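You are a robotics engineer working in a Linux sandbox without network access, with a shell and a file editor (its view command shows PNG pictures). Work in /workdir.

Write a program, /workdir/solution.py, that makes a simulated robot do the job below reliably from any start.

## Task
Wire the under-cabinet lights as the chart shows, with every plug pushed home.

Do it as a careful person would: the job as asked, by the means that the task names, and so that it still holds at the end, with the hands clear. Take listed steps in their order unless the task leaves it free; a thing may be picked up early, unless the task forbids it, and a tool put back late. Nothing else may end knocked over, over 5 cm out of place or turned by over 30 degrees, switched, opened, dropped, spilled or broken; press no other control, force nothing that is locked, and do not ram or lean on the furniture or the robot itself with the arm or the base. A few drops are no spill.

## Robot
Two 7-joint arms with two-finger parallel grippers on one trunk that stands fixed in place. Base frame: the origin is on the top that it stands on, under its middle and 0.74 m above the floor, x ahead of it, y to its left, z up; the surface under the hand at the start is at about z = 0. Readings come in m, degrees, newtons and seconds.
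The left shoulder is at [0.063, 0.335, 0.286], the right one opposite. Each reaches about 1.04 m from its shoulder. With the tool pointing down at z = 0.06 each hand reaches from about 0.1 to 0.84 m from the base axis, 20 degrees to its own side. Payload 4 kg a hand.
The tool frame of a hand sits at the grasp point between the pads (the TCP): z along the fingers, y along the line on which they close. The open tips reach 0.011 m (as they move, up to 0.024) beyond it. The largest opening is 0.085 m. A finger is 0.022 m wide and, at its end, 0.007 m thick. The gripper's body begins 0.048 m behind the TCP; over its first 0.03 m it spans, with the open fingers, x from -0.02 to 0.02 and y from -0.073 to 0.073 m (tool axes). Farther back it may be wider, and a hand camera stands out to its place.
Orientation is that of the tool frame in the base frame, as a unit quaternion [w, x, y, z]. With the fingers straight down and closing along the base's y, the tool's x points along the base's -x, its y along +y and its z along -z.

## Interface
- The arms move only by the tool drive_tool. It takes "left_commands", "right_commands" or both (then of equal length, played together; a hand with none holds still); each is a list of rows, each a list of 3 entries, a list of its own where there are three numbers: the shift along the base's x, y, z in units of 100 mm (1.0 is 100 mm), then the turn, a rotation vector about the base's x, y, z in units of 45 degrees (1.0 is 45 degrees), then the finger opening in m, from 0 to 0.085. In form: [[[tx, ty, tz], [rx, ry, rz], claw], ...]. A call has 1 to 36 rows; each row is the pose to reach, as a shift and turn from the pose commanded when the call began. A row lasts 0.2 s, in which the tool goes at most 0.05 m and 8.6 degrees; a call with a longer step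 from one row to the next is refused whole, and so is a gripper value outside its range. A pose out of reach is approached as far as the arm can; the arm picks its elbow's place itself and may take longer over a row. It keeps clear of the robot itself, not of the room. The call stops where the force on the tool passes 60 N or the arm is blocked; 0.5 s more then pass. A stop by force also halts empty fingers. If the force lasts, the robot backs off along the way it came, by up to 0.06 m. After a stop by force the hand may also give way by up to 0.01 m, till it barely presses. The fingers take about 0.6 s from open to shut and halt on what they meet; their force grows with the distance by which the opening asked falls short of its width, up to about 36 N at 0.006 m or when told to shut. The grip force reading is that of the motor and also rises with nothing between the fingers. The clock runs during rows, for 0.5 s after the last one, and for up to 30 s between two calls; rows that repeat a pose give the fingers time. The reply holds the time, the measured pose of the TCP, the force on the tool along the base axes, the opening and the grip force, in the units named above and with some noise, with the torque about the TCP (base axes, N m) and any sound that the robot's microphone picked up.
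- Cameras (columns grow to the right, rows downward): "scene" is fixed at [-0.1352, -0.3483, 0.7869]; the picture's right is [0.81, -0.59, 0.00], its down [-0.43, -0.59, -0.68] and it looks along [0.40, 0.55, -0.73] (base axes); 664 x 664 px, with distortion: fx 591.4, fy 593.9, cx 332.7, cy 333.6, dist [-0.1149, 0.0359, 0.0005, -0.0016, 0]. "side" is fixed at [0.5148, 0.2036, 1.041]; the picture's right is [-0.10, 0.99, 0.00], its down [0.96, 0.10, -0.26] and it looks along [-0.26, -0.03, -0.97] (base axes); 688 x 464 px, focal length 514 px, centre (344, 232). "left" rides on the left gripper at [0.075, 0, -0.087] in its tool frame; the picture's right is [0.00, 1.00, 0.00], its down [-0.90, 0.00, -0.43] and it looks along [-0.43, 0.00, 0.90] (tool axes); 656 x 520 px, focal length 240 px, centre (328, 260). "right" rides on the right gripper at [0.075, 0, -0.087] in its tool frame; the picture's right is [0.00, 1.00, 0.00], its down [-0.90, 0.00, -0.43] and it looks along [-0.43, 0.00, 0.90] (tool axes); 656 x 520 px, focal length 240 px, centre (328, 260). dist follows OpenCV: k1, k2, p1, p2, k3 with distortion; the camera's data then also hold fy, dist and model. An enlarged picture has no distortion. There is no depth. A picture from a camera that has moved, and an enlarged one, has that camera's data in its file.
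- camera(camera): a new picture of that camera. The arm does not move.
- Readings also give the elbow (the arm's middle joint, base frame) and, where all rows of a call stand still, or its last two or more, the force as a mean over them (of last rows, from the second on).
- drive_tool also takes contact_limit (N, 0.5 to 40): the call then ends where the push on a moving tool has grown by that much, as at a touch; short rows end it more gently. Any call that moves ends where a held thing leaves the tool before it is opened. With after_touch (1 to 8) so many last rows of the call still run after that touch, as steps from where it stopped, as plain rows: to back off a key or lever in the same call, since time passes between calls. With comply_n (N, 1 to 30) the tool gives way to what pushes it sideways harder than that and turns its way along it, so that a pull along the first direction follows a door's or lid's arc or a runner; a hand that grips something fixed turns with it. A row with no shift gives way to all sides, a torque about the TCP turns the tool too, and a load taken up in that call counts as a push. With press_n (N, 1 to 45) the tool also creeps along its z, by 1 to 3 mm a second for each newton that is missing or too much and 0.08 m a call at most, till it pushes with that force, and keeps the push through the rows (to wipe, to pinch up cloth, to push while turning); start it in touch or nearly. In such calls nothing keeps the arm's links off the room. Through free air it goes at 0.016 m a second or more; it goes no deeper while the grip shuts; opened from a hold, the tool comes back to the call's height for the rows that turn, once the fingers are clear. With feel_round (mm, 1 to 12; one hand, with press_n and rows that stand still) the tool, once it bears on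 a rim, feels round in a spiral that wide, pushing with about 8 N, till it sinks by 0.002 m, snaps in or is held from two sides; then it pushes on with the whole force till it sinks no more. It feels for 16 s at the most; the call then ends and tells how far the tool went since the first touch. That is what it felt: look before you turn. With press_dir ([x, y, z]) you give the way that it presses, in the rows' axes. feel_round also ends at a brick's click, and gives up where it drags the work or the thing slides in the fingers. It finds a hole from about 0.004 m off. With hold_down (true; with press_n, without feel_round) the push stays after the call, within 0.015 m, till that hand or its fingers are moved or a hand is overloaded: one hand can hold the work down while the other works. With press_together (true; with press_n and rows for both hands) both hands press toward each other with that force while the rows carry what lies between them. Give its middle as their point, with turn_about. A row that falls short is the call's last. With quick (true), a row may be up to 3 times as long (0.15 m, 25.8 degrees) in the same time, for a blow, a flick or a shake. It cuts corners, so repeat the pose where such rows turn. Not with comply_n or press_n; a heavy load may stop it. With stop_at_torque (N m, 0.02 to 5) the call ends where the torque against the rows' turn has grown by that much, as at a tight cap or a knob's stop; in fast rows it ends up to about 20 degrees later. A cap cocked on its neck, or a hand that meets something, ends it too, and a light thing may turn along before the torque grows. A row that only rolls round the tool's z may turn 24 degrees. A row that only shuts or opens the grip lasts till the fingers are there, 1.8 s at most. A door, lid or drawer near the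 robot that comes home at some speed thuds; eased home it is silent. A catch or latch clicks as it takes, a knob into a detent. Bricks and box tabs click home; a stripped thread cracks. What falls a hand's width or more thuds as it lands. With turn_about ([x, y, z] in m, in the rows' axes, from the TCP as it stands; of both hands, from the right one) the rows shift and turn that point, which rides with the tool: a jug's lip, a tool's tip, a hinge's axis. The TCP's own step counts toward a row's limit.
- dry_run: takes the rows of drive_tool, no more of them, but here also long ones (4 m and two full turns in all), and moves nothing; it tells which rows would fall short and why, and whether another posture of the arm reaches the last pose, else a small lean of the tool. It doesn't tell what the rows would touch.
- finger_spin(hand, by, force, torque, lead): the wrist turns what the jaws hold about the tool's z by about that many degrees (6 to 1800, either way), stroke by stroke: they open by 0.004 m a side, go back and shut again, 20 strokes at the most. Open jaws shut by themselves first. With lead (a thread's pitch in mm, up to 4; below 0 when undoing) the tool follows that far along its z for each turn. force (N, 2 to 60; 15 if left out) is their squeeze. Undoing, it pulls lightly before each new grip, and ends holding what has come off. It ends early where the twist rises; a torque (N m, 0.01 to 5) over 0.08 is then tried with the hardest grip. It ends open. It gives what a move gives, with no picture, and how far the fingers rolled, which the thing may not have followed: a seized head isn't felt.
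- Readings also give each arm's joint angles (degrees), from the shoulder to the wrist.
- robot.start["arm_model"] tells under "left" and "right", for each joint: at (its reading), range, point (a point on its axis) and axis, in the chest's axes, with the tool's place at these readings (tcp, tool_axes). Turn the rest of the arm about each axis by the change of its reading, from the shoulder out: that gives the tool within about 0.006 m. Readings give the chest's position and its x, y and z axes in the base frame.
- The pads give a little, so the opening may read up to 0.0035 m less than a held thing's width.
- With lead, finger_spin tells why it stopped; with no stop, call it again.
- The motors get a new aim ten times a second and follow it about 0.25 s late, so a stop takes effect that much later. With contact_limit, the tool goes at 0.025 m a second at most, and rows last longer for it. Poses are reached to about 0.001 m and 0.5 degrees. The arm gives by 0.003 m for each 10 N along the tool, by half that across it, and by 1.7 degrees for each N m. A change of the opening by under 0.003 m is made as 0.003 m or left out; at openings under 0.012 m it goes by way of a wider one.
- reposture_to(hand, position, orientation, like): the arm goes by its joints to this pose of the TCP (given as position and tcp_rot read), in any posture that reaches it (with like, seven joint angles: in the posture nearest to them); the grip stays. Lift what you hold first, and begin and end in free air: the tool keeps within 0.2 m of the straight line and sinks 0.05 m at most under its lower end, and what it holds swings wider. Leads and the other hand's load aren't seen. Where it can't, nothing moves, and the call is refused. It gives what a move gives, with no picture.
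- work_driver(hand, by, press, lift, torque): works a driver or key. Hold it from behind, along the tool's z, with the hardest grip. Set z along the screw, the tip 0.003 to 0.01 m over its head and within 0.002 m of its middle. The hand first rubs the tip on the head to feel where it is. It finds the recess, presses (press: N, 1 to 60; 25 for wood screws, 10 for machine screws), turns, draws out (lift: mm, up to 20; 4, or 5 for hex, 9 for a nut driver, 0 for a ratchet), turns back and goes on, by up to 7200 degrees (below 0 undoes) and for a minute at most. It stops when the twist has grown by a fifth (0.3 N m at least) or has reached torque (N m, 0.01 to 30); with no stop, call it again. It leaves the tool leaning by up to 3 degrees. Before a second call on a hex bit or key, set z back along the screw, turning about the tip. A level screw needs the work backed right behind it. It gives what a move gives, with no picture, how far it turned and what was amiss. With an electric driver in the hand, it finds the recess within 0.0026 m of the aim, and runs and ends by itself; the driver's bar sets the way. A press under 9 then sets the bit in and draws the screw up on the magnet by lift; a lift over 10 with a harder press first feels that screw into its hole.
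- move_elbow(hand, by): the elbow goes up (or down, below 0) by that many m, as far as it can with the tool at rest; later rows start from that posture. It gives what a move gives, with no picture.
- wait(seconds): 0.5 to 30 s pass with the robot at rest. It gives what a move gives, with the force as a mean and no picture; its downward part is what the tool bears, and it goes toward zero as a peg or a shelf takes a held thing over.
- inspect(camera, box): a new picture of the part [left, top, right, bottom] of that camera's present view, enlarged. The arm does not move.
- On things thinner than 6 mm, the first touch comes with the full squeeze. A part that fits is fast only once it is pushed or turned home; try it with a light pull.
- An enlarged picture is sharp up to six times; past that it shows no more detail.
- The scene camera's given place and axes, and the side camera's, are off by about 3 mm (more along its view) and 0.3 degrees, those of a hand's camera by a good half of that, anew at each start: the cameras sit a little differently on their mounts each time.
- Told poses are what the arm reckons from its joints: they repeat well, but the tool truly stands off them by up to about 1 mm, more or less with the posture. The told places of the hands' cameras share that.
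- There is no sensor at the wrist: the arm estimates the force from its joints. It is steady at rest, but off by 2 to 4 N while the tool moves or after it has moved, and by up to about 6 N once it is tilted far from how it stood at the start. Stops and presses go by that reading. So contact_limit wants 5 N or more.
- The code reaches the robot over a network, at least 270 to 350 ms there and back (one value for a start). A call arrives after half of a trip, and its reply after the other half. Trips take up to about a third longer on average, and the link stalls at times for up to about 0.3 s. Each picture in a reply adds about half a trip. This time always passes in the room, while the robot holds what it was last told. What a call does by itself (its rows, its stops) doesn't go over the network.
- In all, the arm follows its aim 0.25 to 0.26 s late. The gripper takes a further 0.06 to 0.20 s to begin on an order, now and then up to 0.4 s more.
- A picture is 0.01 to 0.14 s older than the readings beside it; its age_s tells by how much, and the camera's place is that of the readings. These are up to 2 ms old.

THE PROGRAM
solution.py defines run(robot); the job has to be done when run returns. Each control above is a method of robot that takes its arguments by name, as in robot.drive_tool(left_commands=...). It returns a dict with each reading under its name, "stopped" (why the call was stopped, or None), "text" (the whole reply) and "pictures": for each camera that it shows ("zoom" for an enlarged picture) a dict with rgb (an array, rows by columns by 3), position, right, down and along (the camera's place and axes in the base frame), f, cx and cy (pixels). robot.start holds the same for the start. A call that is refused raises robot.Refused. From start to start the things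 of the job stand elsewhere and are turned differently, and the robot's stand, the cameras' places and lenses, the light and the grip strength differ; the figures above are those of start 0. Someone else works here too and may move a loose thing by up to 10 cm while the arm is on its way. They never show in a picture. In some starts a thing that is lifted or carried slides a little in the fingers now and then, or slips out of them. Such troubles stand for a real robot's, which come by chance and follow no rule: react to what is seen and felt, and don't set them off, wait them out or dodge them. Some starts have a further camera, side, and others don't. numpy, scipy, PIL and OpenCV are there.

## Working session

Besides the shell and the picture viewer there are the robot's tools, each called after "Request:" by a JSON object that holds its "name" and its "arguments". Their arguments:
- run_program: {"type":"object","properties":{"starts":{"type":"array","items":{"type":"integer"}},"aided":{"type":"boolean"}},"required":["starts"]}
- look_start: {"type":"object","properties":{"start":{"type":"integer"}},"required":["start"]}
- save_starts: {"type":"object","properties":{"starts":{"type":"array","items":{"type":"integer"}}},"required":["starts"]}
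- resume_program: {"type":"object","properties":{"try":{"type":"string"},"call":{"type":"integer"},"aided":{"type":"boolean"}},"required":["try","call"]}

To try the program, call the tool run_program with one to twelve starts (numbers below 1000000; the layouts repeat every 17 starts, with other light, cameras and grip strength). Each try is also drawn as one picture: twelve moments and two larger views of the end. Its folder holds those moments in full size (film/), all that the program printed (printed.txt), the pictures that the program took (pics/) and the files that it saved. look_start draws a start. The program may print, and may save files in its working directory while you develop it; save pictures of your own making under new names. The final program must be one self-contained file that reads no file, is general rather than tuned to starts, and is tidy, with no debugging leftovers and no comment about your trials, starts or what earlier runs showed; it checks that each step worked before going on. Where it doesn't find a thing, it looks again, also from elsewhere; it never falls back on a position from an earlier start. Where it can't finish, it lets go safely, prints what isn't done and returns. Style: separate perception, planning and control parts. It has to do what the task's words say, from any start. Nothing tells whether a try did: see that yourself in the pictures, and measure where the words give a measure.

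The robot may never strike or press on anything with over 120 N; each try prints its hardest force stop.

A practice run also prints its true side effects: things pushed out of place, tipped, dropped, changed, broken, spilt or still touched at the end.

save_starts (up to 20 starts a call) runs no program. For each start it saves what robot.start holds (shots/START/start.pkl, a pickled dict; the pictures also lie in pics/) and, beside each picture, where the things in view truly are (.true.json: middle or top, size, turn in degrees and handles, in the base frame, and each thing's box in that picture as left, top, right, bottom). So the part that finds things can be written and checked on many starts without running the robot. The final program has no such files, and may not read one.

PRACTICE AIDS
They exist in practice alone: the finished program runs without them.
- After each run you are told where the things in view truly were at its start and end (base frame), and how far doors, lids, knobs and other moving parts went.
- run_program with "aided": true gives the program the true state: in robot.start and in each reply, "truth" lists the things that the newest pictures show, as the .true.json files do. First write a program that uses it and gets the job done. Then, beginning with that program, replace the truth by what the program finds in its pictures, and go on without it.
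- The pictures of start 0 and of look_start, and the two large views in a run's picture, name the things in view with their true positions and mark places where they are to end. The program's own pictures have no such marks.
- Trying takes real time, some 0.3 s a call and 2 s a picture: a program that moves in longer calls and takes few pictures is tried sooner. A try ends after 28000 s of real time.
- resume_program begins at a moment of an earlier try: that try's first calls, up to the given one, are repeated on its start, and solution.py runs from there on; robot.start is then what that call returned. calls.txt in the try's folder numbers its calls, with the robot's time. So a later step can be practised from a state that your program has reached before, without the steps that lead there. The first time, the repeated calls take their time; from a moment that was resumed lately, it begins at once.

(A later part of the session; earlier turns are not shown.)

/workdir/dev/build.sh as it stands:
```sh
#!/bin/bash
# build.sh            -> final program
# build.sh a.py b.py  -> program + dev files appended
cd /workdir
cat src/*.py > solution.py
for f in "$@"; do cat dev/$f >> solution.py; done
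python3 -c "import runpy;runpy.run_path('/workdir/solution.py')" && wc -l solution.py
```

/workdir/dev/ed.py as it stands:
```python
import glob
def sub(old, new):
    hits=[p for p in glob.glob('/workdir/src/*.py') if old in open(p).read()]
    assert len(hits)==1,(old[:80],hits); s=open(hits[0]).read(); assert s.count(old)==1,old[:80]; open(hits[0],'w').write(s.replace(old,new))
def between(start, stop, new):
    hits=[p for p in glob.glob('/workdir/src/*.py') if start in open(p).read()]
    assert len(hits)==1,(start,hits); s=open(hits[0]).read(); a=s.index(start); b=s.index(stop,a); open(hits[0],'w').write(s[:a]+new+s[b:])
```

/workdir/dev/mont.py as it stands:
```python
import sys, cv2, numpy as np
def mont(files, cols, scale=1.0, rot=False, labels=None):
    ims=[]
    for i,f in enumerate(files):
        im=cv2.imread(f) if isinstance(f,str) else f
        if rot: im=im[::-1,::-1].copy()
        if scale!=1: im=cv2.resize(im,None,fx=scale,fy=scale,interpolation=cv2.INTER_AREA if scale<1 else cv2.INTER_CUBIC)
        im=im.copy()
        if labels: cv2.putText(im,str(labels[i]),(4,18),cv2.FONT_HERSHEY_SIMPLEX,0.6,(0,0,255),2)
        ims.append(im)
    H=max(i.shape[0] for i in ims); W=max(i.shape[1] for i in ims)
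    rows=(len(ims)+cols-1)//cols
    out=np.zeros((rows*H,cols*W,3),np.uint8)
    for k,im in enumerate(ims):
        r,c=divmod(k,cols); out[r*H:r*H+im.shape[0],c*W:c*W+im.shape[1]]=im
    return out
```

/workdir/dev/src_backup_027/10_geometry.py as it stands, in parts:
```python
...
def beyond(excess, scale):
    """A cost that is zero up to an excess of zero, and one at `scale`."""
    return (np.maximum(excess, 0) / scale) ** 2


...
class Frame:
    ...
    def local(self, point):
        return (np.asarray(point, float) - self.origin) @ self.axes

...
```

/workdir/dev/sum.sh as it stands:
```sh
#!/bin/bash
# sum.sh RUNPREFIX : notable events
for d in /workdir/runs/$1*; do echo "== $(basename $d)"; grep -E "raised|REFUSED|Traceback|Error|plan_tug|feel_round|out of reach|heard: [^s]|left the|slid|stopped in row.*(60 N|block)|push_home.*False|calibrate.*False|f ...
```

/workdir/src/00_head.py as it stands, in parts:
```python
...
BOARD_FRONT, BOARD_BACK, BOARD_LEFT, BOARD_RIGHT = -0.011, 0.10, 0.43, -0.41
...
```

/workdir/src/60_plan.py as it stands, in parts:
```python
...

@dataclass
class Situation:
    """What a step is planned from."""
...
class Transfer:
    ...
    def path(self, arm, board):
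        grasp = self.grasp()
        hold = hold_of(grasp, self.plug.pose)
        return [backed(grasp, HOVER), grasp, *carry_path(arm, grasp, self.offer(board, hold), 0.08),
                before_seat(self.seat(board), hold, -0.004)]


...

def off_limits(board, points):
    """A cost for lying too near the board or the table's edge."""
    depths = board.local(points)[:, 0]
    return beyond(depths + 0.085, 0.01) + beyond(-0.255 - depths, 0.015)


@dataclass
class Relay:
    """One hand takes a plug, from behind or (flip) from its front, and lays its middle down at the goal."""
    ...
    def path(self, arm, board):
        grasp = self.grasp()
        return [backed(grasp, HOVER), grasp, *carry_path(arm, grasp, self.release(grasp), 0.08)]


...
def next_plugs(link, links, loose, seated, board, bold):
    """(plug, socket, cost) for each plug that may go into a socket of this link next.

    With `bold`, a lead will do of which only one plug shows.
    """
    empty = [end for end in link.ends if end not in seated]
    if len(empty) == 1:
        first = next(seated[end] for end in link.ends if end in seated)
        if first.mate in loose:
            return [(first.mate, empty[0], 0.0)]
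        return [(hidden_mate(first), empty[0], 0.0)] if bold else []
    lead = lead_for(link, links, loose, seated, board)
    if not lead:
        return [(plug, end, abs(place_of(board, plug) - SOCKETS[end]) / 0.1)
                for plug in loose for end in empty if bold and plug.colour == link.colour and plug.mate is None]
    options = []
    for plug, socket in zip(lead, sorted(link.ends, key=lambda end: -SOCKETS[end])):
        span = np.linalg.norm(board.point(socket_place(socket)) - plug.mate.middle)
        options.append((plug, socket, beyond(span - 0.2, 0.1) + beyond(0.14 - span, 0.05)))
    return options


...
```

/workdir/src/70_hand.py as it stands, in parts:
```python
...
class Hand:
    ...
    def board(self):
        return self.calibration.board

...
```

Request:
{"name": "run_program", "arguments": {"starts": [8162,8163,8164,8166,8168,8171,8174,8175,8176]}}

```text
start 8162: the program ran to its end; ended at 510 s after 240 calls; force stops 0; side effects: none; picture: runs/031_start8162/film.png
truly, at the start (base frame, m): black link lead middle [0.218, 0.321, 0.002]; black plug middle [0.328, 0.343, 0.006], turned -93.0 degrees; black plug middle [0.324, 0.287, 0.006], turned -93.0 degrees; black link lead middle [0.183, 0.02, 0.002]; black plug middle [0.272, 0.087, 0.006], turned -67.0 degrees; black plug middle [0.293, 0.036, 0.006], turned -67.0 degrees; white link lead middle [0.218, -0.156, 0.006]; white plug middle [0.321, -0.094, 0.006], turned -75.0 degrees; white plug middle [0.336, -0.148, 0.006], turned -75.0 degrees; white link lead middle [0.163, -0.151, 0.002]; white plug middle [0.273, -0.171, 0.006], turned -115.0 degrees; white plug middle [0.249, -0.222, 0.006], turned -115.0 degrees; white link lead middle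 [0.233, -0.333, 0.002]; white plug middle [0.338, -0.296, 0.006], turned -85.0 degrees; white plug middle [0.343, -0.352, 0.006], turned -85.0 degrees; wiring chart middle [0.625, 0.0, 0.133], turned -92.0 degrees
truly, at the end (base frame, m): black link lead middle [0.266, 0.226, 0.014]; black plug middle [0.374, 0.27, 0.031], turned -90.0 degrees; black plug middle [0.374, 0.189, 0.031], turned -90.0 degrees; black link lead middle [0.267, 0.061, 0.013]; black plug middle [0.374, 0.151, 0.031], turned -90.0 degrees; black plug middle [0.373, -0.033, 0.031], turned -90.0 degrees; white link lead middle [0.264, -0.052, 0.015]; white plug middle [0.374, 0.055, 0.031], turned -90.0 degrees; white plug middle [0.374, -0.147, 0.031], turned -91.0 degrees; white link lead middle [0.267, -0.163, 0.013]; white plug middle [0.373, -0.071, 0.031], turned -90.0 degrees; white plug middle [0.374, -0.25, 0.031], turned -90.0 degrees; white link lead middle [0.274, -0.231, 0.017]; white plug middle [0.373, -0.109, 0.031], turned -89.0 degrees; white plug middle [0.373, -0.365, 0.032], turned -90.0 degrees

start 8163: the program ran to its end; ended at 474 s after 221 calls; force stops 0; side effects: none; picture: runs/031_start8163/film.png
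truly, at the start (base frame, m): black link lead middle [0.263, 0.399, 0.002]; black plug middle [0.369, 0.364, 0.006], turned -123.0 degrees; black plug middle [0.339, 0.317, 0.006], turned -123.0 degrees; black link lead middle [0.224, 0.153, 0.002]; black plug middle [0.334, 0.142, 0.006], turned -110.0 degrees; black plug middle [0.315, 0.089, 0.006], turned -110.0 degrees; white link lead middle [0.252, -0.024, 0.002]; white plug middle [0.344, 0.038, 0.006], turned -71.0 degrees; white plug middle [0.363, -0.014, 0.006], turned -71.0 degrees; white link lead middle [0.25, -0.221, 0.002]; white plug middle [0.358, -0.165, 0.006], turned -74.0 degrees; white plug middle [0.373, -0.219, 0.006], turned -74.0 degrees; white link lead middle [0.199, -0.36, 0.002]; white plug middle [0.274, -0.278, 0.006], turned -57.0 degrees; white plug middle [0.305, -0.325, 0.006], turned -57.0 degrees; wiring chart middle [0.662, 0.022, 0.133], turned -90.0 degrees
truly, at the end (base frame, m): black link lead middle [0.316, 0.276, 0.013]; black plug middle [0.424, 0.32, 0.031], turned -90.0 degrees; black plug middle [0.424, 0.239, 0.031], turned -90.0 degrees; black link lead middle [0.317, 0.11, 0.013]; black plug middle [0.424, 0.201, 0.031], turned -90.0 degrees; black plug middle [0.424, 0.017, 0.031], turned -90.0 degrees; white link lead middle [0.318, 0.0, 0.011]; white plug middle [0.424, 0.105, 0.031], turned -90.0 degrees; white plug middle [0.424, -0.097, 0.031], turned -91.0 degrees; white link lead middle [0.309, -0.106, 0.012]; white plug middle [0.424, -0.021, 0.031], turned -90.0 degrees; white plug middle [0.424, -0.2, 0.031], turned -90.0 degrees; white link lead middle [0.324, -0.189, 0.015]; white plug middle [0.424, -0.059, 0.031], turned -89.0 degrees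; white plug middle [0.423, -0.315, 0.031], turned -91.0 degrees

start 8164: the program ran to its end; ended at 595 s after 260 calls; force stops 0; side effects: none; picture: runs/031_start8164/film.png
truly, at the start (base frame, m): black link lead middle [0.19, 0.287, 0.002]; black plug middle [0.301, 0.281, 0.006], turned -108.0 degrees; black plug middle [0.284, 0.228, 0.006], turned -108.0 degrees; black link lead middle [0.198, 0.124, 0.004]; black plug middle [0.306, 0.148, 0.006], turned -90.0 degrees; black plug middle [0.307, 0.095, 0.006], turned -94.0 degrees; white link lead middle [0.209, 0.026, 0.002]; white plug middle [0.32, 0.021, 0.006], turned -106.0 degrees; white plug middle [0.305, -0.033, 0.006], turned -106.0 degrees; white link lead middle [0.182, -0.258, 0.003]; white plug middle [0.256, -0.173, 0.006], turned -59.0 degrees; white plug middle [0.286, -0.222, 0.006], turned -56.0 degrees; white link lead middle [0.21, -0.349, 0.003]; white plug middle [0.312, -0.393, 0.006], turned -127.0 degrees; white plug middle [0.278, -0.437, 0.006], turned -127.0 degrees; wiring chart middle [0.618, 0.047, 0.133], turned -90.0 degrees
truly, at the end (base frame, m): black link lead middle [0.266, 0.227, 0.013]; black plug middle [0.374, 0.27, 0.031], turned -89.0 degrees; black plug middle [0.374, 0.189, 0.031], turned -90.0 degrees; black link lead middle [0.267, 0.056, 0.014]; black plug middle [0.374, 0.151, 0.031], turned -90.0 degrees; black plug middle [0.374, -0.033, 0.031], turned -90.0 degrees; white link lead middle [0.269, -0.047, 0.01]; white plug middle [0.374, 0.055, 0.031], turned -89.0 degrees; white plug middle [0.373, -0.147, 0.031], turned -91.0 degrees; white link lead middle [0.284, -0.126, 0.016]; white plug middle [0.374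, -0.071, 0.031], turned -90.0 degrees; white plug middle [0.374, -0.25, 0.031], turned -91.0 degrees; white link lead middle [0.282, -0.241, 0.017]; white plug middle [0.374, -0.109, 0.031], turned -90.0 degrees; white plug middle [0.374, -0.365, 0.031], turned -90.0 degrees

start 8166: the program ran to its end; ended at 589 s after 264 calls; force stops 0; side effects: none; picture: runs/031_start8166/film.png
truly, at the start (base frame, m): black link lead middle [0.214, 0.219, 0.002]; black plug middle [0.324, 0.238, 0.006], turned -95.0 degrees; black plug middle [0.319, 0.182, 0.006], turned -95.0 degrees; black link lead middle [0.272, 0.109, 0.002]; black plug middle [0.386, 0.141, 0.006], turned -108.0 degrees; black plug middle [0.368, 0.087, 0.006], turned -108.0 degrees; white link lead middle [0.263, -0.214, 0.003]; white plug middle [0.332, -0.125, 0.006], turned -56.0 degrees; white plug middle [0.365, -0.171, 0.006], turned -53.0 degrees; white link lead middle [0.274, -0.226, 0.002]; white plug middle [0.388, -0.256, 0.006], turned -120.0 degrees; white plug middle [0.345, -0.302, 0.006], turned -115.0 degrees; white link lead middle [0.257, -0.446, 0.002]; white plug middle [0.357, -0.396, 0.006], turned -78.0 degrees; white plug middle [0.368, -0.451, 0.006], turned -78.0 degrees; wiring chart middle [0.666, -0.1, 0.133], turned -92.0 degrees
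truly, at the end (base frame, m): black link lead middle [0.316, 0.175, 0.013]; black plug middle [0.424, 0.22, 0.031], turned -90.0 degrees; black plug middle [0.424, 0.139, 0.031], turned -89.0 degrees; black link lead middle [0.32, -0.011, 0.012]; black plug middle [0.424, 0.101, 0.031], turned -89.0 degrees; black plug middle [0.424, -0.083, 0.031], turned -91.0 degrees; white link lead middle [0.322, -0.085, 0.012]; white plug middle [0.424, 0.005, 0.031], turned -90.0 degrees; white plug middle [0.423, -0.197, 0.031], turned -91.0 degrees; white link lead middle [0.318, -0.208, 0.013]; white plug middle [0.423, -0.121, 0.031], turned -90.0 degrees; white plug middle [0.423, -0.3, 0.031], turned -90.0 degrees; white link lead middle [0.324, -0.29, 0.013]; white plug middle [0.424, -0.159, 0.031], turned -90.0 degrees; white plug middle [0.423, -0.415, 0.031], turned -90.0 degrees

start 8168: the program ran to its end; ended at 627 s after 274 calls; force stops 0; side effects: none; picture: runs/031_start8168/film.png
truly, at the start (base frame, m): black link lead middle [0.258, 0.132, 0.006]; black plug middle [0.346, 0.19, 0.006], turned -58.0 degrees; black plug middle [0.375, 0.143, 0.006], turned -58.0 degrees; black link lead middle [0.218, 0.096, 0.002]; black plug middle [0.329, 0.097, 0.006], turned -104.0 degrees; black plug middle [0.316, 0.043, 0.006], turned -104.0 degrees; white link lead middle [0.231, -0.222, 0.003]; white plug middle [0.311, -0.144, 0.006], turned -60.0 degrees; white plug middle [0.339, -0.193, 0.006], turned -61.0 degrees; white link lead middle [0.269, -0.311, 0.003]; white plug middle [0.375, -0.279, 0.006], turned -85.0 degrees; white plug middle [0.38, -0.335, 0.006], turned -86.0 degrees; white link lead middle [0.195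, -0.449, 0.002]; white plug middle [0.3, -0.414, 0.006], turned -86.0 degrees; white plug middle [0.304, -0.47, 0.006], turned -86.0 degrees; wiring chart middle [0.676, -0.019, 0.133], turned -91.0 degrees
truly, at the end (base frame, m): black link lead middle [0.317, 0.2, 0.017]; black plug middle [0.424, 0.22, 0.031], turned -90.0 degrees; black plug middle [0.424, 0.139, 0.031], turned -90.0 degrees; black link lead middle [0.318, 0.007, 0.012]; black plug middle [0.424, 0.101, 0.031], turned -89.0 degrees; black plug middle [0.424, -0.083, 0.031], turned -91.0 degrees; white link lead middle [0.316, -0.085, 0.013]; white plug middle [0.424, 0.005, 0.031], turned -90.0 degrees; white plug middle [0.424, -0.197, 0.031], turned -90.0 degrees; white link lead middle [0.318, -0.195, 0.011]; white plug middle [0.424, -0.121, 0.031], turned -92.0 degrees; white plug middle [0.424, -0.3, 0.031], turned -90.0 degrees; white link lead middle [0.325, -0.289, 0.013]; white plug middle [0.424, -0.159, 0.031], turned -90.0 degrees; white plug middle [0.424, -0.415, 0.031], turned -90.0 degrees

start 8171: the program ran to its end; ended at 577 s after 260 calls; force stops 0; side effects: none; picture: runs/031_start8171/film.png
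truly, at the start (base frame, m): black link lead middle [0.279, -0.168, 0.002]; black plug middle [0.266, -0.057, 0.006], turned -8.0 degrees; black plug middle [0.322, -0.065, 0.006], turned -8.0 degrees; black link lead middle [0.412, -0.117, 0.002]; black plug middle [0.417, -0.006, 0.006], turned -17.0 degrees; black plug middle [0.47, -0.023, 0.006], turned -17.0 degrees; white link lead middle [0.604, -0.082, 0.003]; white plug middle [0.607, 0.021, 0.006], turned -4.0 degrees; white plug middle [0.663, 0.017, 0.006], turned -4.0 degrees; white link lead middle [0.659, -0.15, 0.003]; white plug middle [0.682, -0.041, 0.006], turned -26.0 degrees; white plug middle [0.732, -0.066, 0.006], turned -26.0 degrees; white link lead middle [0.929, -0.214, 0.002]; white plug middle [0.884, -0.112, 0.006], turned 9.0 degrees; white plug middle [0.94, -0.103, 0.006], turned 9.0 degrees; wiring chart middle [0.558, 0.321, 0.133], turned 1.0 degrees
truly, at the end (base frame, m): black link lead middle [0.325, -0.034, 0.014]; black plug middle [0.28, 0.074, 0.031], turned 0.0 degrees; black plug middle [0.361, 0.074, 0.031], turned 0.0 degrees; black link lead middle [0.491, -0.033, 0.011]; black plug middle [0.399, 0.074, 0.031], turned 0.0 degrees; black plug middle [0.583, 0.074, 0.031], turned -1.0 degrees; white link lead middle [0.583, -0.029, 0.014]; white plug middle [0.495, 0.073, 0.031], turned 1.0 degrees; white plug middle [0.697, 0.074, 0.031], turned -1.0 degrees; white link lead middle [0.721, -0.034, 0.011]; white plug middle [0.621, 0.073, 0.031], turned 1.0 degrees; white plug middle [0.8, 0.073, 0.031], turned -1.0 degrees; white link lead middle [0.78, -0.026, 0.017]; white plug middle [0.659, 0.073, 0.031], turned 0.0 degrees; white plug middle [0.915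, 0.074, 0.031], turned -1.0 degrees; wiring chart middle [0.558, 0.321, 0.133], turned 1.0 degrees

start 8174: the program ran to its end; ended at 504 s after 230 calls; force stops 0; side effects: none; picture: runs/031_start8174/film.png
truly, at the start (base frame, m): black link lead middle [0.255, 0.429, 0.002]; black plug middle [0.366, 0.436, 0.006], turned -101.0 degrees; black plug middle [0.355, 0.381, 0.006], turned -101.0 degrees; black link lead middle [0.274, 0.242, 0.002]; black plug middle [0.365, 0.306, 0.006], turned -70.0 degrees; black plug middle [0.384, 0.254, 0.006], turned -70.0 degrees; white link lead middle [0.219, 0.09, 0.002]; white plug middle [0.328, 0.111, 0.006], turned -94.0 degrees; white plug middle [0.324, 0.055, 0.006], turned -94.0 degrees; white link lead middle [0.274, -0.141, 0.004]; white plug middle [0.356, -0.07, 0.006], turned -57.0 degrees; white plug middle [0.387, -0.117, 0.006], turned -57.0 degrees; white link lead middle [0.236, -0.183, 0.002]; white plug middle [0.348, -0.181, 0.006], turned -104.0 degrees; white plug middle [0.335, -0.235, 0.006], turned -104.0 degrees; wiring chart middle [0.667, 0.134, 0.133], turned -92.0 degrees
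truly, at the end (base frame, m): black link lead middle [0.315, 0.38, 0.014]; black plug middle [0.424, 0.42, 0.032], turned -90.0 degrees; black plug middle [0.424, 0.339, 0.031], turned -90.0 degrees; black link lead middle [0.317, 0.205, 0.014]; black plug middle [0.424, 0.301, 0.032], turned -90.0 degrees; black plug middle [0.423, 0.117, 0.031], turned -90.0 degrees; white link lead middle [0.319, 0.1, 0.012]; white plug middle [0.423, 0.205, 0.031], turned -89.0 degrees; white plug middle [0.424, 0.003, 0.031], turned -90.0 degrees; white link lead middle [0.316, -0.003, 0.013]; white plug middle [0.424, 0.079, 0.031], turned -90.0 degrees; white plug middle [0.423, -0.1, 0.031], turned -90.0 degrees; white link lead middle [0.324, -0.089, 0.014]; white plug middle [0.424, 0.041, 0.031], turned -90.0 degrees; white plug middle [0.423, -0.215, 0.031], turned -90.0 degrees

start 8175: the program ran to its end; ended at 507 s after 231 calls; force stops 0; side effects: none; picture: runs/031_start8175/film.png
truly, at the start (base frame, m): black link lead middle [0.273, 0.359, 0.002]; black plug middle [0.384, 0.344, 0.006], turned -113.0 degrees; black plug middle [0.362, 0.292, 0.006], turned -113.0 degrees; black link lead middle [0.261, 0.184, 0.003]; black plug middle [0.357, 0.24, 0.006], turned -74.0 degrees; black plug middle [0.373, 0.186, 0.006], turned -74.0 degrees; white link lead middle [0.227, 0.072, 0.004]; white plug middle [0.337, 0.089, 0.006], turned -97.0 degrees; white plug middle [0.332, 0.032, 0.006], turned -97.0 degrees; white link lead middle [0.255, -0.051, 0.002]; white plug middle [0.363, -0.08, 0.006], turned -121.0 degrees; white plug middle [0.334, -0.128, 0.006], turned -121.0 degrees; white link lead middle [0.24, -0.349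, 0.002]; white plug middle [0.332, -0.287, 0.006], turned -70.0 degrees; white plug middle [0.351, -0.339, 0.006], turned -70.0 degrees; wiring chart middle [0.661, 0.097, 0.133], turned -91.0 degrees
truly, at the end (base frame, m): black link lead middle [0.316, 0.333, 0.012]; black plug middle [0.423, 0.37, 0.032], turned -90.0 degrees; black plug middle [0.424, 0.289, 0.031], turned -90.0 degrees; black link lead middle [0.319, 0.158, 0.011]; black plug middle [0.424, 0.251, 0.031], turned -90.0 degrees; black plug middle [0.424, 0.067, 0.031], turned -90.0 degrees; white link lead middle [0.332, 0.03, 0.014]; white plug middle [0.423, 0.155, 0.031], turned -89.0 degrees; white plug middle [0.424, -0.047, 0.031], turned -90.0 degrees; white link lead middle [0.316, -0.061, 0.014]; white plug middle [0.424, 0.029, 0.031], turned -90.0 degrees; white plug middle [0.424, -0.15, 0.031], turned -90.0 degrees; white link lead middle [0.324, -0.138, 0.016]; white plug middle [0.423, -0.009, 0.032], turned -90.0 degrees; white plug middle [0.423, -0.265, 0.031], turned -91.0 degrees

start 8176: the program ran to its end; ended at 649 s after 277 calls; force stops 0; side effects: none; picture: runs/031_start8176/film.png
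truly, at the start (base frame, m): black link lead middle [0.22, 0.371, 0.002]; black plug middle [0.33, 0.349, 0.006], turned -116.0 degrees; black plug middle [0.306, 0.299, 0.006], turned -116.0 degrees; black link lead middle [0.205, 0.095, 0.002]; black plug middle [0.298, 0.156, 0.006], turned -72.0 degrees; black plug middle [0.316, 0.103, 0.006], turned -72.0 degrees; white link lead middle [0.185, -0.066, 0.002]; white plug middle [0.294, -0.043, 0.006], turned -93.0 degrees; white plug middle [0.292, -0.099, 0.006], turned -93.0 degrees; white link lead middle [0.221, -0.215, 0.002]; white plug middle [0.332, -0.22, 0.006], turned -107.0 degrees; white plug middle [0.316, -0.274, 0.006], turned -107.0 degrees; white link lead middle [0.228, -0.443, 0.002]; white plug middle [0.327, -0.392, 0.006], turned -77.0 degrees; white plug middle [0.339, -0.447, 0.006], turned -77.0 degrees; wiring chart middle [0.634, -0.02, 0.133], turned -91.0 degrees
truly, at the end (base frame, m): black link lead middle [0.265, 0.23, 0.014]; black plug middle [0.373, 0.27, 0.032], turned -90.0 degrees; black plug middle [0.374, 0.189, 0.031], turned -90.0 degrees; black link lead middle [0.267, 0.056, 0.013]; black plug middle [0.374, 0.151, 0.031], turned -89.0 degrees; black plug middle [0.374, -0.033, 0.031], turned -91.0 degrees; white link lead middle [0.269, -0.045, 0.011]; white plug middle [0.374, 0.055, 0.031], turned -90.0 degrees; white plug middle [0.374, -0.147, 0.031], turned -91.0 degrees; white link lead middle [0.267, -0.159, 0.013]; white plug middle [0.374, -0.071, 0.031], turned -90.0 degrees; white plug middle [0.374, -0.25, 0.031], turned -90.0 degrees; white link lead middle [0.307, -0.213, 0.03]; white plug middle [0.373, -0.109, 0.032], turned -2.0 degrees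; white plug middle [0.374, -0.365, 0.031], turned -90.0 degrees
```

```bash
cd /workdir/runs/031_start8176 && cat printed.txt; ls pics | grep png | tail -8; ls film; python3 - <<'EOF'
import sys,glob,cv2,os
sys.path.insert(0,'/workdir/dev')
from mont import mont
fs=sorted(glob.glob('pics/*.png'),key=lambda f:int(os.path.basename(f).split('_')[0]))[-8:]
cv2.imwrite('/workdir/dev/m0.png',mont([cv2.imread(f)[::-1,::-1] for f in fs],4,0.6,labels=[os.path.basename(f)[:3] for f in fs]))
EOF
grep -h "" /workdir/runs/031_*/printed.txt | head; grep -ciE "thud|pop" /workdir/runs/031_*/calls.txt; head -3 calls.txt | cut -c1-200
```

```text
286_zoom.png
287_zoom.png
292_zoom.png
297_zoom.png
312_zoom.png
317_zoom.png
319_zoom.png
321_zoom.png
00_0s.png
01_26s.png
02_59s.png
03_88s.png
04_115s.png
05_147s.png
06_206s.png
07_259s.png
08_331s.png
09_408s.png
10_534s.png
11_649s.png
/workdir/runs/031_start8162/calls.txt:0
/workdir/runs/031_start8163/calls.txt:0
/workdir/runs/031_start8164/calls.txt:0
/workdir/runs/031_start8166/calls.txt:0
/workdir/runs/031_start8168/calls.txt:0
/workdir/runs/031_start8171/calls.txt:0
/workdir/runs/031_start8174/calls.txt:0
/workdir/runs/031_start8175/calls.txt:0
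/workdir/runs/031_start8176/calls.txt:0
1 5.0 s drive_tool
2 6.7 s drive_tool
3 13.5 s reposture_to
```

View /workdir/dev/m0.png

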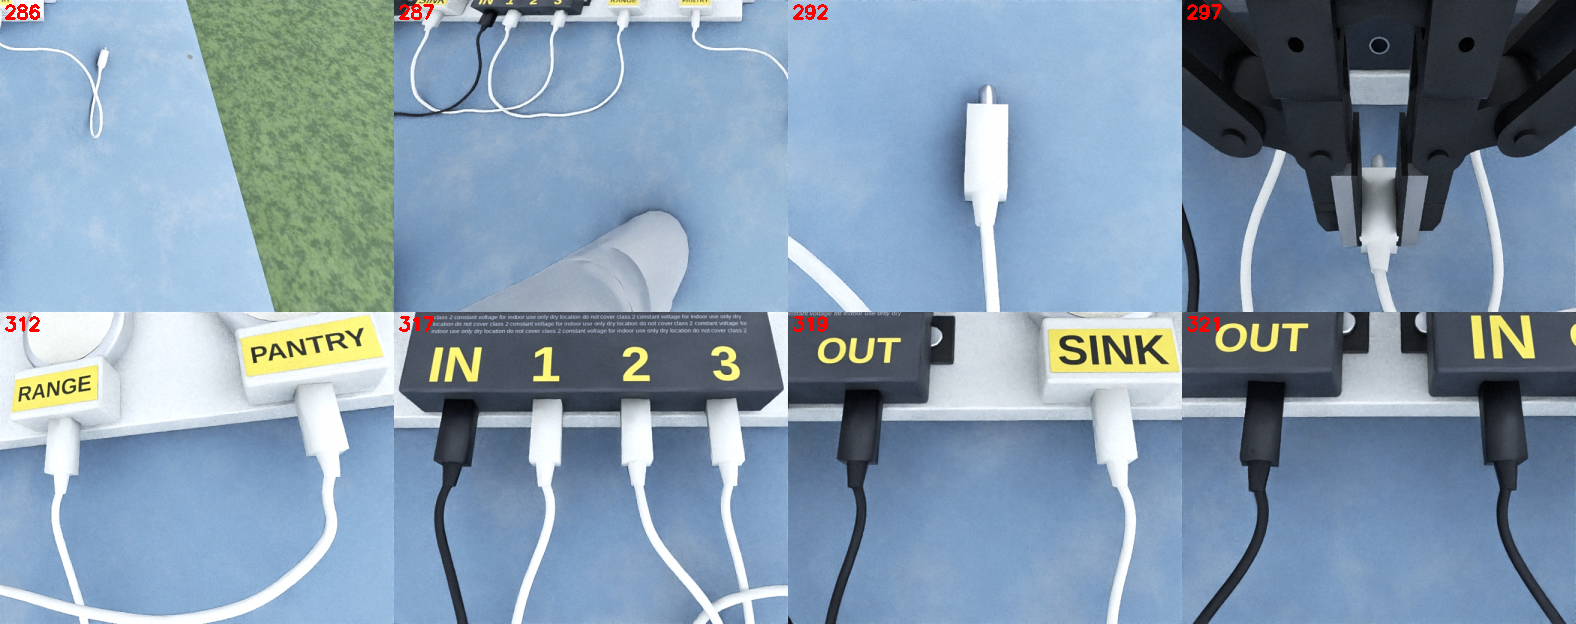

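```bash
cd /workdir/runs/031_start8176 && python3 - <<'EOF'
import sys,glob,cv2,os,json
sys.path.insert(0,'/workdir/dev')
from mont import mont
fs=sorted(glob.glob('pics/*.png'),key=lambda f:int(os.path.basename(f).split('_')[0]))[-24:-8]
cv2.imwrite('/workdir/dev/m0.png',mont([cv2.imread(f)[::-1,::-1] for f in fs],6,0.4,labels=[os.path.basename(f)[:3] for f in fs]))
EOF
grep -c reposture /workdir/runs/031_*/calls.txt; grep -n reposture calls.txt
```

```text
/workdir/runs/031_start8162/calls.txt:1
/workdir/runs/031_start8163/calls.txt:0
/workdir/runs/031_start8164/calls.txt:0
/workdir/runs/031_start8166/calls.txt:1
/workdir/runs/031_start8168/calls.txt:1
/workdir/runs/031_start8171/calls.txt:0
/workdir/runs/031_start8174/calls.txt:0
/workdir/runs/031_start8175/calls.txt:0
/workdir/runs/031_start8176/calls.txt:1
3:3 13.5 s reposture_to
```

View /workdir/dev/m0.png

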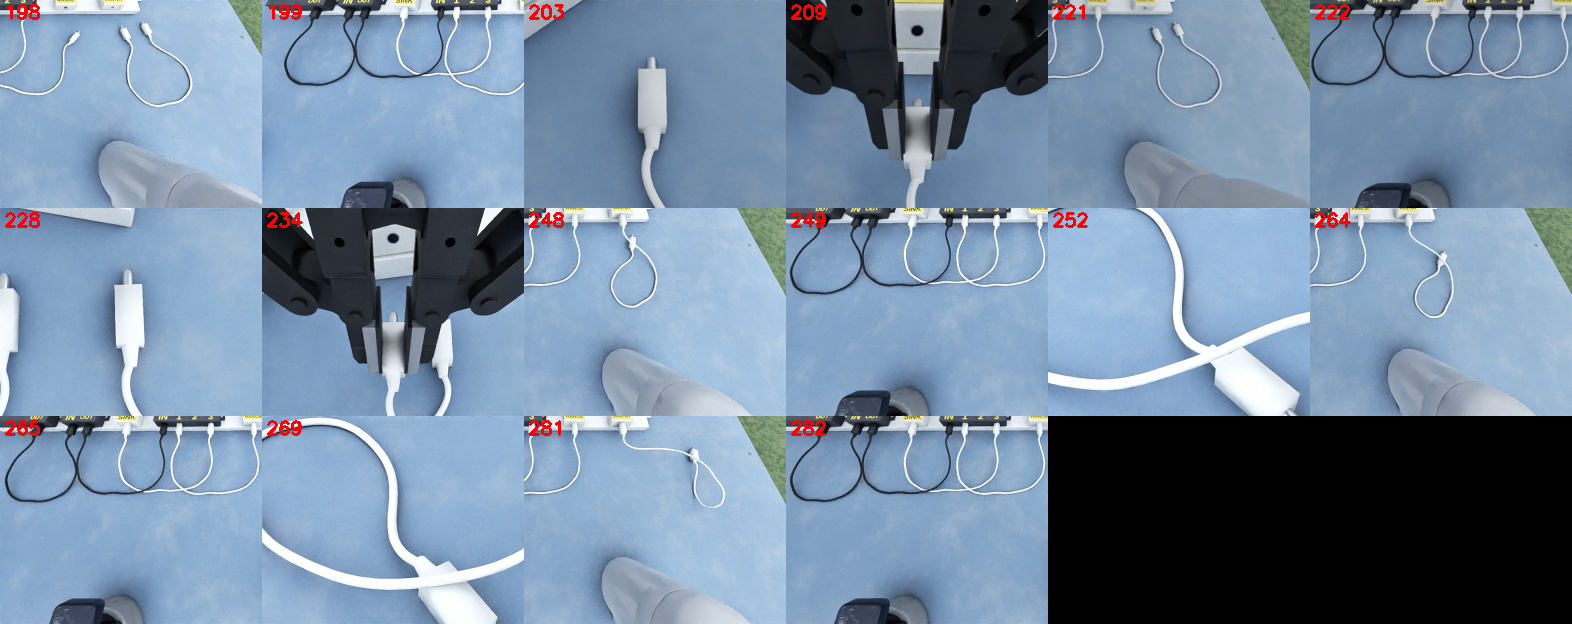

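```bash
cd /workdir/dev && python3 - <<'EOF'
from ed import *
sub('''beyond(span - 0.2, 0.1) + beyond(0.14 - span, 0.05)''','''beyond(span - 0.2, 0.15) + beyond(0.14 - span, 0.05)''')
between('def off_limits(','@dataclass\nclass Relay','''def off_limits(board, points):
    """A cost for lying too near the board, or so far before or beside it that the table may end."""
    depths, sides, _ = board.local(points).T
    return (beyond(depths + 0.085, 0.01) + beyond(-0.255 - depths, 0.015)
            + beyond(np.maximum(sides - BOARD_LEFT, BOARD_RIGHT - sides), 0.03))


''')
EOF
cd .. && dev/build.sh hooks.py spies.py && grep -n "def next_plugs" -A24 src/60_plan.py
```

```text
2270 solution.py
539:def next_plugs(link, links, loose, seated, board, bold):
540-    """(plug, socket, cost) for each plug that may go into a socket of this link next.
541-
542-    With `bold`, a lead will do of which only one plug shows.
543-    """
544-    empty = [end for end in link.ends if end not in seated]
545-    if len(empty) == 1:
546-        first = next(seated[end] for end in link.ends if end in seated)
547-        if first.mate in loose:
548-            return [(first.mate, empty[0], 0.0)]
549-        return [(hidden_mate(first), empty[0], 0.0)] if bold else []
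550-    lead = lead_for(link, links, loose, seated, board)
551-    if not lead:
552-        return [(plug, end, abs(place_of(board, plug) - SOCKETS[end]) / 0.1)
553-                for plug in loose for end in empty if bold and plug.colour == link.colour and plug.mate is None]
554-    options = []
555-    for plug, socket in zip(lead, sorted(link.ends, key=lambda end: -SOCKETS[end])):
556-        span = np.linalg.norm(board.point(socket_place(socket)) - plug.mate.middle)
557-        options.append((plug, socket, beyond(span - 0.2, 0.15) + beyond(0.14 - span, 0.05)))
558-    return options
559-
560-
561-def plan_step(now, options):
562-    """A transfer where one is open, else a relay, else a tug, else None.
563-
```

Request:
{"name": "run_program", "arguments": {"starts": [7156,7144,7148,7146,7166], "aided": true}}

```text
start 7156: the program ran to its end; ended at 571 s after 238 calls; force stops 0; side effects: none; picture: runs/032_start7156/film.png
truly, at the start (base frame, m): black link lead middle [0.22, 0.371, 0.002]; black plug middle [0.33, 0.349, 0.006], turned -116.0 degrees; black plug middle [0.306, 0.299, 0.006], turned -116.0 degrees; black link lead middle [0.205, 0.095, 0.002]; black plug middle [0.298, 0.156, 0.006], turned -72.0 degrees; black plug middle [0.316, 0.103, 0.006], turned -72.0 degrees; white link lead middle [0.185, -0.066, 0.002]; white plug middle [0.294, -0.043, 0.006], turned -93.0 degrees; white plug middle [0.292, -0.099, 0.006], turned -93.0 degrees; white link lead middle [0.221, -0.215, 0.002]; white plug middle [0.332, -0.22, 0.006], turned -107.0 degrees; white plug middle [0.316, -0.274, 0.006], turned -107.0 degrees; white link lead middle [0.227, -0.443, 0.002]; white plug middle [0.327, -0.392, 0.006],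 turned -77.0 degrees; white plug middle [0.339, -0.447, 0.006], turned -77.0 degrees; wiring chart middle [0.634, -0.02, 0.133], turned -91.0 degrees
truly, at the end (base frame, m): black link lead middle [0.265, 0.23, 0.014]; black plug middle [0.374, 0.27, 0.031], turned -89.0 degrees; black plug middle [0.374, 0.189, 0.031], turned -90.0 degrees; black link lead middle [0.267, 0.056, 0.014]; black plug middle [0.374, 0.151, 0.031], turned -90.0 degrees; black plug middle [0.374, -0.033, 0.031], turned -90.0 degrees; white link lead middle [0.269, -0.045, 0.012]; white plug middle [0.374, 0.055, 0.031], turned -90.0 degrees; white plug middle [0.374, -0.147, 0.031], turned -91.0 degrees; white link lead middle [0.267, -0.159, 0.012]; white plug middle [0.374, -0.071, 0.031], turned -90.0 degrees; white plug middle [0.374, -0.25, 0.031], turned -90.0 degrees; white link lead middle [0.274, -0.234, 0.013]; white plug middle [0.374, -0.109, 0.031], turned -90.0 degrees; white plug middle [0.374, -0.365, 0.031], turned -90.0 degrees

start 7144: the program ran to its end; ended at 510 s after 231 calls; force stops 0; side effects: none; picture: runs/032_start7144/film.png
truly, at the start (base frame, m): black link lead middle [0.19, 0.287, 0.002]; black plug middle [0.301, 0.281, 0.006], turned -108.0 degrees; black plug middle [0.284, 0.228, 0.006], turned -108.0 degrees; black link lead middle [0.198, 0.124, 0.004]; black plug middle [0.306, 0.148, 0.006], turned -90.0 degrees; black plug middle [0.307, 0.095, 0.006], turned -94.0 degrees; white link lead middle [0.209, 0.026, 0.002]; white plug middle [0.32, 0.021, 0.006], turned -106.0 degrees; white plug middle [0.305, -0.033, 0.006], turned -106.0 degrees; white link lead middle [0.182, -0.258, 0.003]; white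 plug middle [0.256, -0.173, 0.006], turned -59.0 degrees; white plug middle [0.286, -0.222, 0.006], turned -56.0 degrees; white link lead middle [0.21, -0.349, 0.003]; white plug middle [0.312, -0.393, 0.006], turned -127.0 degrees; white plug middle [0.278, -0.437, 0.006], turned -127.0 degrees; wiring chart middle [0.618, 0.047, 0.133], turned -90.0 degrees
truly, at the end (base frame, m): black link lead middle [0.265, 0.229, 0.013]; black plug middle [0.374, 0.27, 0.031], turned -90.0 degrees; black plug middle [0.374, 0.189, 0.031], turned -89.0 degrees; black link lead middle [0.267, 0.056, 0.013]; black plug middle [0.374, 0.151, 0.031], turned -90.0 degrees; black plug middle [0.374, -0.033, 0.031], turned -90.0 degrees; white link lead middle [0.269, -0.047, 0.011]; white plug middle [0.374, 0.055, 0.031], turned -89.0 degrees; white plug middle [0.373, -0.147, 0.031], turned -91.0 degrees; white link lead middle [0.275, -0.129, 0.012]; white plug middle [0.374, -0.071, 0.031], turned -90.0 degrees; white plug middle [0.373, -0.25, 0.031], turned -92.0 degrees; white link lead middle [0.288, -0.233, 0.018]; white plug middle [0.374, -0.109, 0.031], turned -90.0 degrees; white plug middle [0.373, -0.365, 0.031], turned -89.0 degrees

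start 7148: the program ran to its end; ended at 533 s after 236 calls; force stops 0; side effects: none; picture: runs/032_start7148/film.png
truly, at the start (base frame, m): black link lead middle [0.258, 0.132, 0.006]; black plug middle [0.346, 0.19, 0.006], turned -58.0 degrees; black plug middle [0.375, 0.143, 0.006], turned -58.0 degrees; black link lead middle [0.218, 0.096, 0.002]; black plug middle [0.329, 0.097, 0.006], turned -104.0 degrees; black plug middle [0.316, 0.043, 0.006], turned -104.0 degrees; white link lead middle [0.231, -0.222, 0.003]; white plug middle [0.311, -0.144, 0.006], turned -60.0 degrees; white plug middle [0.339, -0.193, 0.006], turned -61.0 degrees; white link lead middle [0.269, -0.311, 0.003]; white plug middle [0.375, -0.279, 0.006], turned -85.0 degrees; white plug middle [0.38, -0.335, 0.006], turned -86.0 degrees; white link lead middle [0.195, -0.449, 0.002]; white plug middle [0.3, -0.414, 0.006], turned -86.0 degrees; white plug middle [0.304, -0.47, 0.006], turned -86.0 degrees; wiring chart middle [0.676, -0.019, 0.133], turned -91.0 degrees
truly, at the end (base frame, m): black link lead middle [0.319, 0.204, 0.017]; black plug middle [0.424, 0.22, 0.031], turned -90.0 degrees; black plug middle [0.424, 0.139, 0.031], turned -90.0 degrees; black link lead middle [0.317, 0.01, 0.012]; black plug middle [0.423, 0.101, 0.031], turned -90.0 degrees; black plug middle [0.424, -0.083, 0.031], turned -90.0 degrees; white link lead middle [0.328, -0.066, 0.011]; white plug middle [0.424, 0.005, 0.031], turned -90.0 degrees; white plug middle [0.424, -0.197, 0.031], turned -91.0 degrees; white link lead middle [0.321, -0.199, 0.012]; white plug middle [0.424, -0.121, 0.031], turned -91.0 degrees; white plug middle [0.424,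 -0.3, 0.031], turned -91.0 degrees; white link lead middle [0.325, -0.29, 0.012]; white plug middle [0.424, -0.159, 0.031], turned -90.0 degrees; white plug middle [0.424, -0.415, 0.031], turned -90.0 degrees; tailpiece washer middle [0.25, 0.955, 0.006], turned -90.0 degrees

start 7146: the program ran to its end; ended at 576 s after 260 calls; force stops 0; side effects: none; picture: runs/032_start7146/film.png
truly, at the start (base frame, m): black link lead middle [0.214, 0.219, 0.002]; black plug middle [0.324, 0.238, 0.006], turned -95.0 degrees; black plug middle [0.319, 0.182, 0.006], turned -95.0 degrees; black link lead middle [0.272, 0.109, 0.002]; black plug middle [0.386, 0.141, 0.006], turned -108.0 degrees; black plug middle [0.368, 0.087, 0.006], turned -108.0 degrees; white link lead middle [0.263, -0.214, 0.003]; white plug middle [0.332, -0.125, 0.006], turned -56.0 degrees; white plug middle [0.365, -0.171, 0.006], turned -53.0 degrees; white link lead middle [0.274, -0.226, 0.002]; white plug middle [0.388, -0.256, 0.006], turned -120.0 degrees; white plug middle [0.345, -0.302, 0.006], turned -115.0 degrees; white link lead middle [0.257, -0.446, 0.002]; white plug middle [0.357, -0.396, 0.006], turned -78.0 degrees; white plug middle [0.368, -0.451, 0.006], turned -78.0 degrees; wiring chart middle [0.666, -0.1, 0.133], turned -92.0 degrees
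truly, at the end (base frame, m): black link lead middle [0.316, 0.175, 0.013]; black plug middle [0.424, 0.22, 0.031], turned -90.0 degrees; black plug middle [0.424, 0.139, 0.031], turned -89.0 degrees; black link lead middle [0.32, -0.009, 0.012]; black plug middle [0.423, 0.101, 0.031], turned -90.0 degrees; black plug middle [0.423, -0.083, 0.031], turned -91.0 degrees; white link lead middle [0.322, -0.085, 0.013]; white plug middle [0.423, 0.005, 0.031], turned -90.0 degrees; white plug middle [0.423, -0.197, 0.031], turned -91.0 degrees; white link lead middle [0.317, -0.209, 0.013]; white plug middle [0.424, -0.121, 0.031], turned -90.0 degrees; white plug middle [0.423, -0.3, 0.031], turned -91.0 degrees; white link lead middle [0.324, -0.284, 0.013]; white plug middle [0.424, -0.159, 0.031], turned -90.0 degrees; white plug middle [0.424, -0.415, 0.031], turned -90.0 degrees

start 7166: the program ran to its end; ended at 557 s after 257 calls; force stops 0; side effects: none; picture: runs/032_start7166/film.png
truly, at the start (base frame, m): black link lead middle [0.305, -0.205, 0.002]; black plug middle [0.258, -0.104, 0.006], turned 10.0 degrees; black plug middle [0.314, -0.094, 0.006], turned 10.0 degrees; black link lead middle [0.356, -0.082, 0.002]; black plug middle [0.381, 0.027, 0.006], turned -28.0 degrees; black plug middle [0.43, 0.001, 0.006], turned -28.0 degrees; white link lead middle [0.575, -0.07, 0.002]; white plug middle [0.523, 0.029, 0.006], turned 13.0 degrees; white plug middle [0.578, 0.041, 0.006], turned 12.0 degrees; white link lead middle [0.647, -0.097, 0.004]; white plug middle [0.66, 0.014, 0.006], turned -21.0 degrees; white plug middle [0.712, -0.006, 0.006], turned -21.0 degrees; white link lead middle [0.963,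 -0.094, 0.002]; white plug middle [0.919, 0.009, 0.006], turned 8.0 degrees; white plug middle [0.974, 0.017, 0.006], turned 8.0 degrees; wiring chart middle [0.562, 0.33, 0.133], turned -1.0 degrees
truly, at the end (base frame, m): black link lead middle [0.312, -0.035, 0.013]; black plug middle [0.28, 0.074, 0.031], turned 0.0 degrees; black plug middle [0.361, 0.074, 0.031], turned 0.0 degrees; black link lead middle [0.481, -0.035, 0.013]; black plug middle [0.399, 0.074, 0.031], turned 0.0 degrees; black plug middle [0.583, 0.073, 0.031], turned 0.0 degrees; white link lead middle [0.599, -0.031, 0.013]; white plug middle [0.495, 0.073, 0.031], turned 0.0 degrees; white plug middle [0.697, 0.074, 0.031], turned -1.0 degrees; white link lead middle [0.712, -0.032, 0.013]; white plug middle [0.621, 0.073, 0.031], turned 0.0 degrees; white plug middle [0.8, 0.073, 0.031], turned -1.0 degrees; white link lead middle [0.78, -0.026, 0.018]; white plug middle [0.659, 0.074, 0.031], turned 0.0 degrees; white plug middle [0.915, 0.074, 0.031], turned 0.0 degrees; wiring chart middle [0.562, 0.33, 0.133], turned -1.0 degrees
```

```bash
cd /workdir/dev; ./sum.sh 032 150 | sed 's/\[0\.[0-9]s\] //; s/ 0.0018//; s/  */ /g'
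```

```text
== 032_start7144
plan_order NOTE [2, 1, 0, 3, 4] of 10 plugs
fit_held_plug match 0.94 0.91 moved [2.417 0.8022 1.0823] [ 0.4 -0.2 1.4] err [ 2.2248 0.6188 -0.1075] dh 0.3 NOTE slid
seated_gap white [ 0.3827 -0.3652 0.032 ] -2.2 match 0.98 NOTE
seated_gap white [ 0.3828 -0.2502 0.032 ] -2.3 match 0.97 NOTE
snaps: 24 14 14 14 24 14 24 24 24 24 min certainty: 26 35 51 
== 032_start7146
rest_pose NOTE rest
recover NOTE False [-44.8, 24.7, 0.3, 95.6, -0.2, 59.5, 75.2]
plan_order NOTE [1, 0, 2, 3, 4] of 10 plugs
is_touched NOTE w[ 0.329 -0.13 ]h34
is_touched NOTE w[ 0.328 -0.129]h31
plan_tug w[ 0.328 -0.129]h31 left at [ 0.233 -0.1452 ] h11 pitch 0 open 0.014 shift [-0.0388 0.1449 0. ] cost 3.1
is_touched NOTE w[ 0.273 -0.093]h24
plan_tug w[ 0.273 -0.093]h24 left at [ 0.235 -0.1083 ] h-3 pitch 0 open 0.014 shift [-0.045 0.0779 0. ] cost 1.4
snaps: 14 24 24 14 24 24 24 24 14 24 min certainty: 18 18 26 
== 032_start7148
plan_order NOTE [1, 0, 2, 3, 4] of 10 plugs
is_touched NOTE b[0.325 0.098]h-13
snaps: 24 14 24 24 24 24 24 24 24 14 min certainty: 22 22 22 
== 032_start7156
plan_order NOTE [2, 1, 0, 3, 4] of 10 plugs
rest_pose NOTE rest
recover NOTE False [45.4, 19.6, -3.3, 103.8, 1.4, 56.7, 131.0]
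rest_pose NOTE rest
recover NOTE False [-14.7, 5.2, 5.3, 123.1, -0.4, 51.7, -148.0]
rest_pose NOTE rest
recover NOTE False [42.1, 16.1, -1.7, 109.2, 0.5, 54.7, 136.0]
snaps: 14 14 14 24 24 24 24 24 24 24 min certainty: 13 13 28 
== 032_start7166
plan_order NOTE [3, 2, 1, 0, 4] of 10 plugs
is_touched NOTE b[ 0.379 -0.073]h51
plan_tug b[ 0.379 -0.073]h51 left at [ 0.3545 -0.106 ] h69 pitch 0 open 0.014 shift [ 0.025 -0.0433 0. ] cost 0.8
plan_relay NOTE none
plan_relay NOTE none
plan_tug w[0.921 0.005]h96 right at [ 0.9086 -0.0661 ] h220 pitch -35 open 0.022 shift [-0.2598 -0.15 0. ] cost 18.1
plan_tug w[0.977 0.012]h96 right at [ 0.9353 -0.1551 ] h170 pitch -35 open 0.014 shift [-0.3 0. 0. ] cost 63.0
plan_step NOTE no step; 0 options
plan_step NOTE no step; 0 options
 #244 t531.4 r 8 {'press_n': 32, 'comply_n': 3} [0.8992 0.0593 0.0495] [ 89.2 -38.8 20.3] F [0.6, 0.3, 0.8] w 0.0122 j7 -93.4 ['r8 the arm was bloc
snaps: 24 14 14 24 14 24 24 14 14 24 min certainty: 14 14 
```

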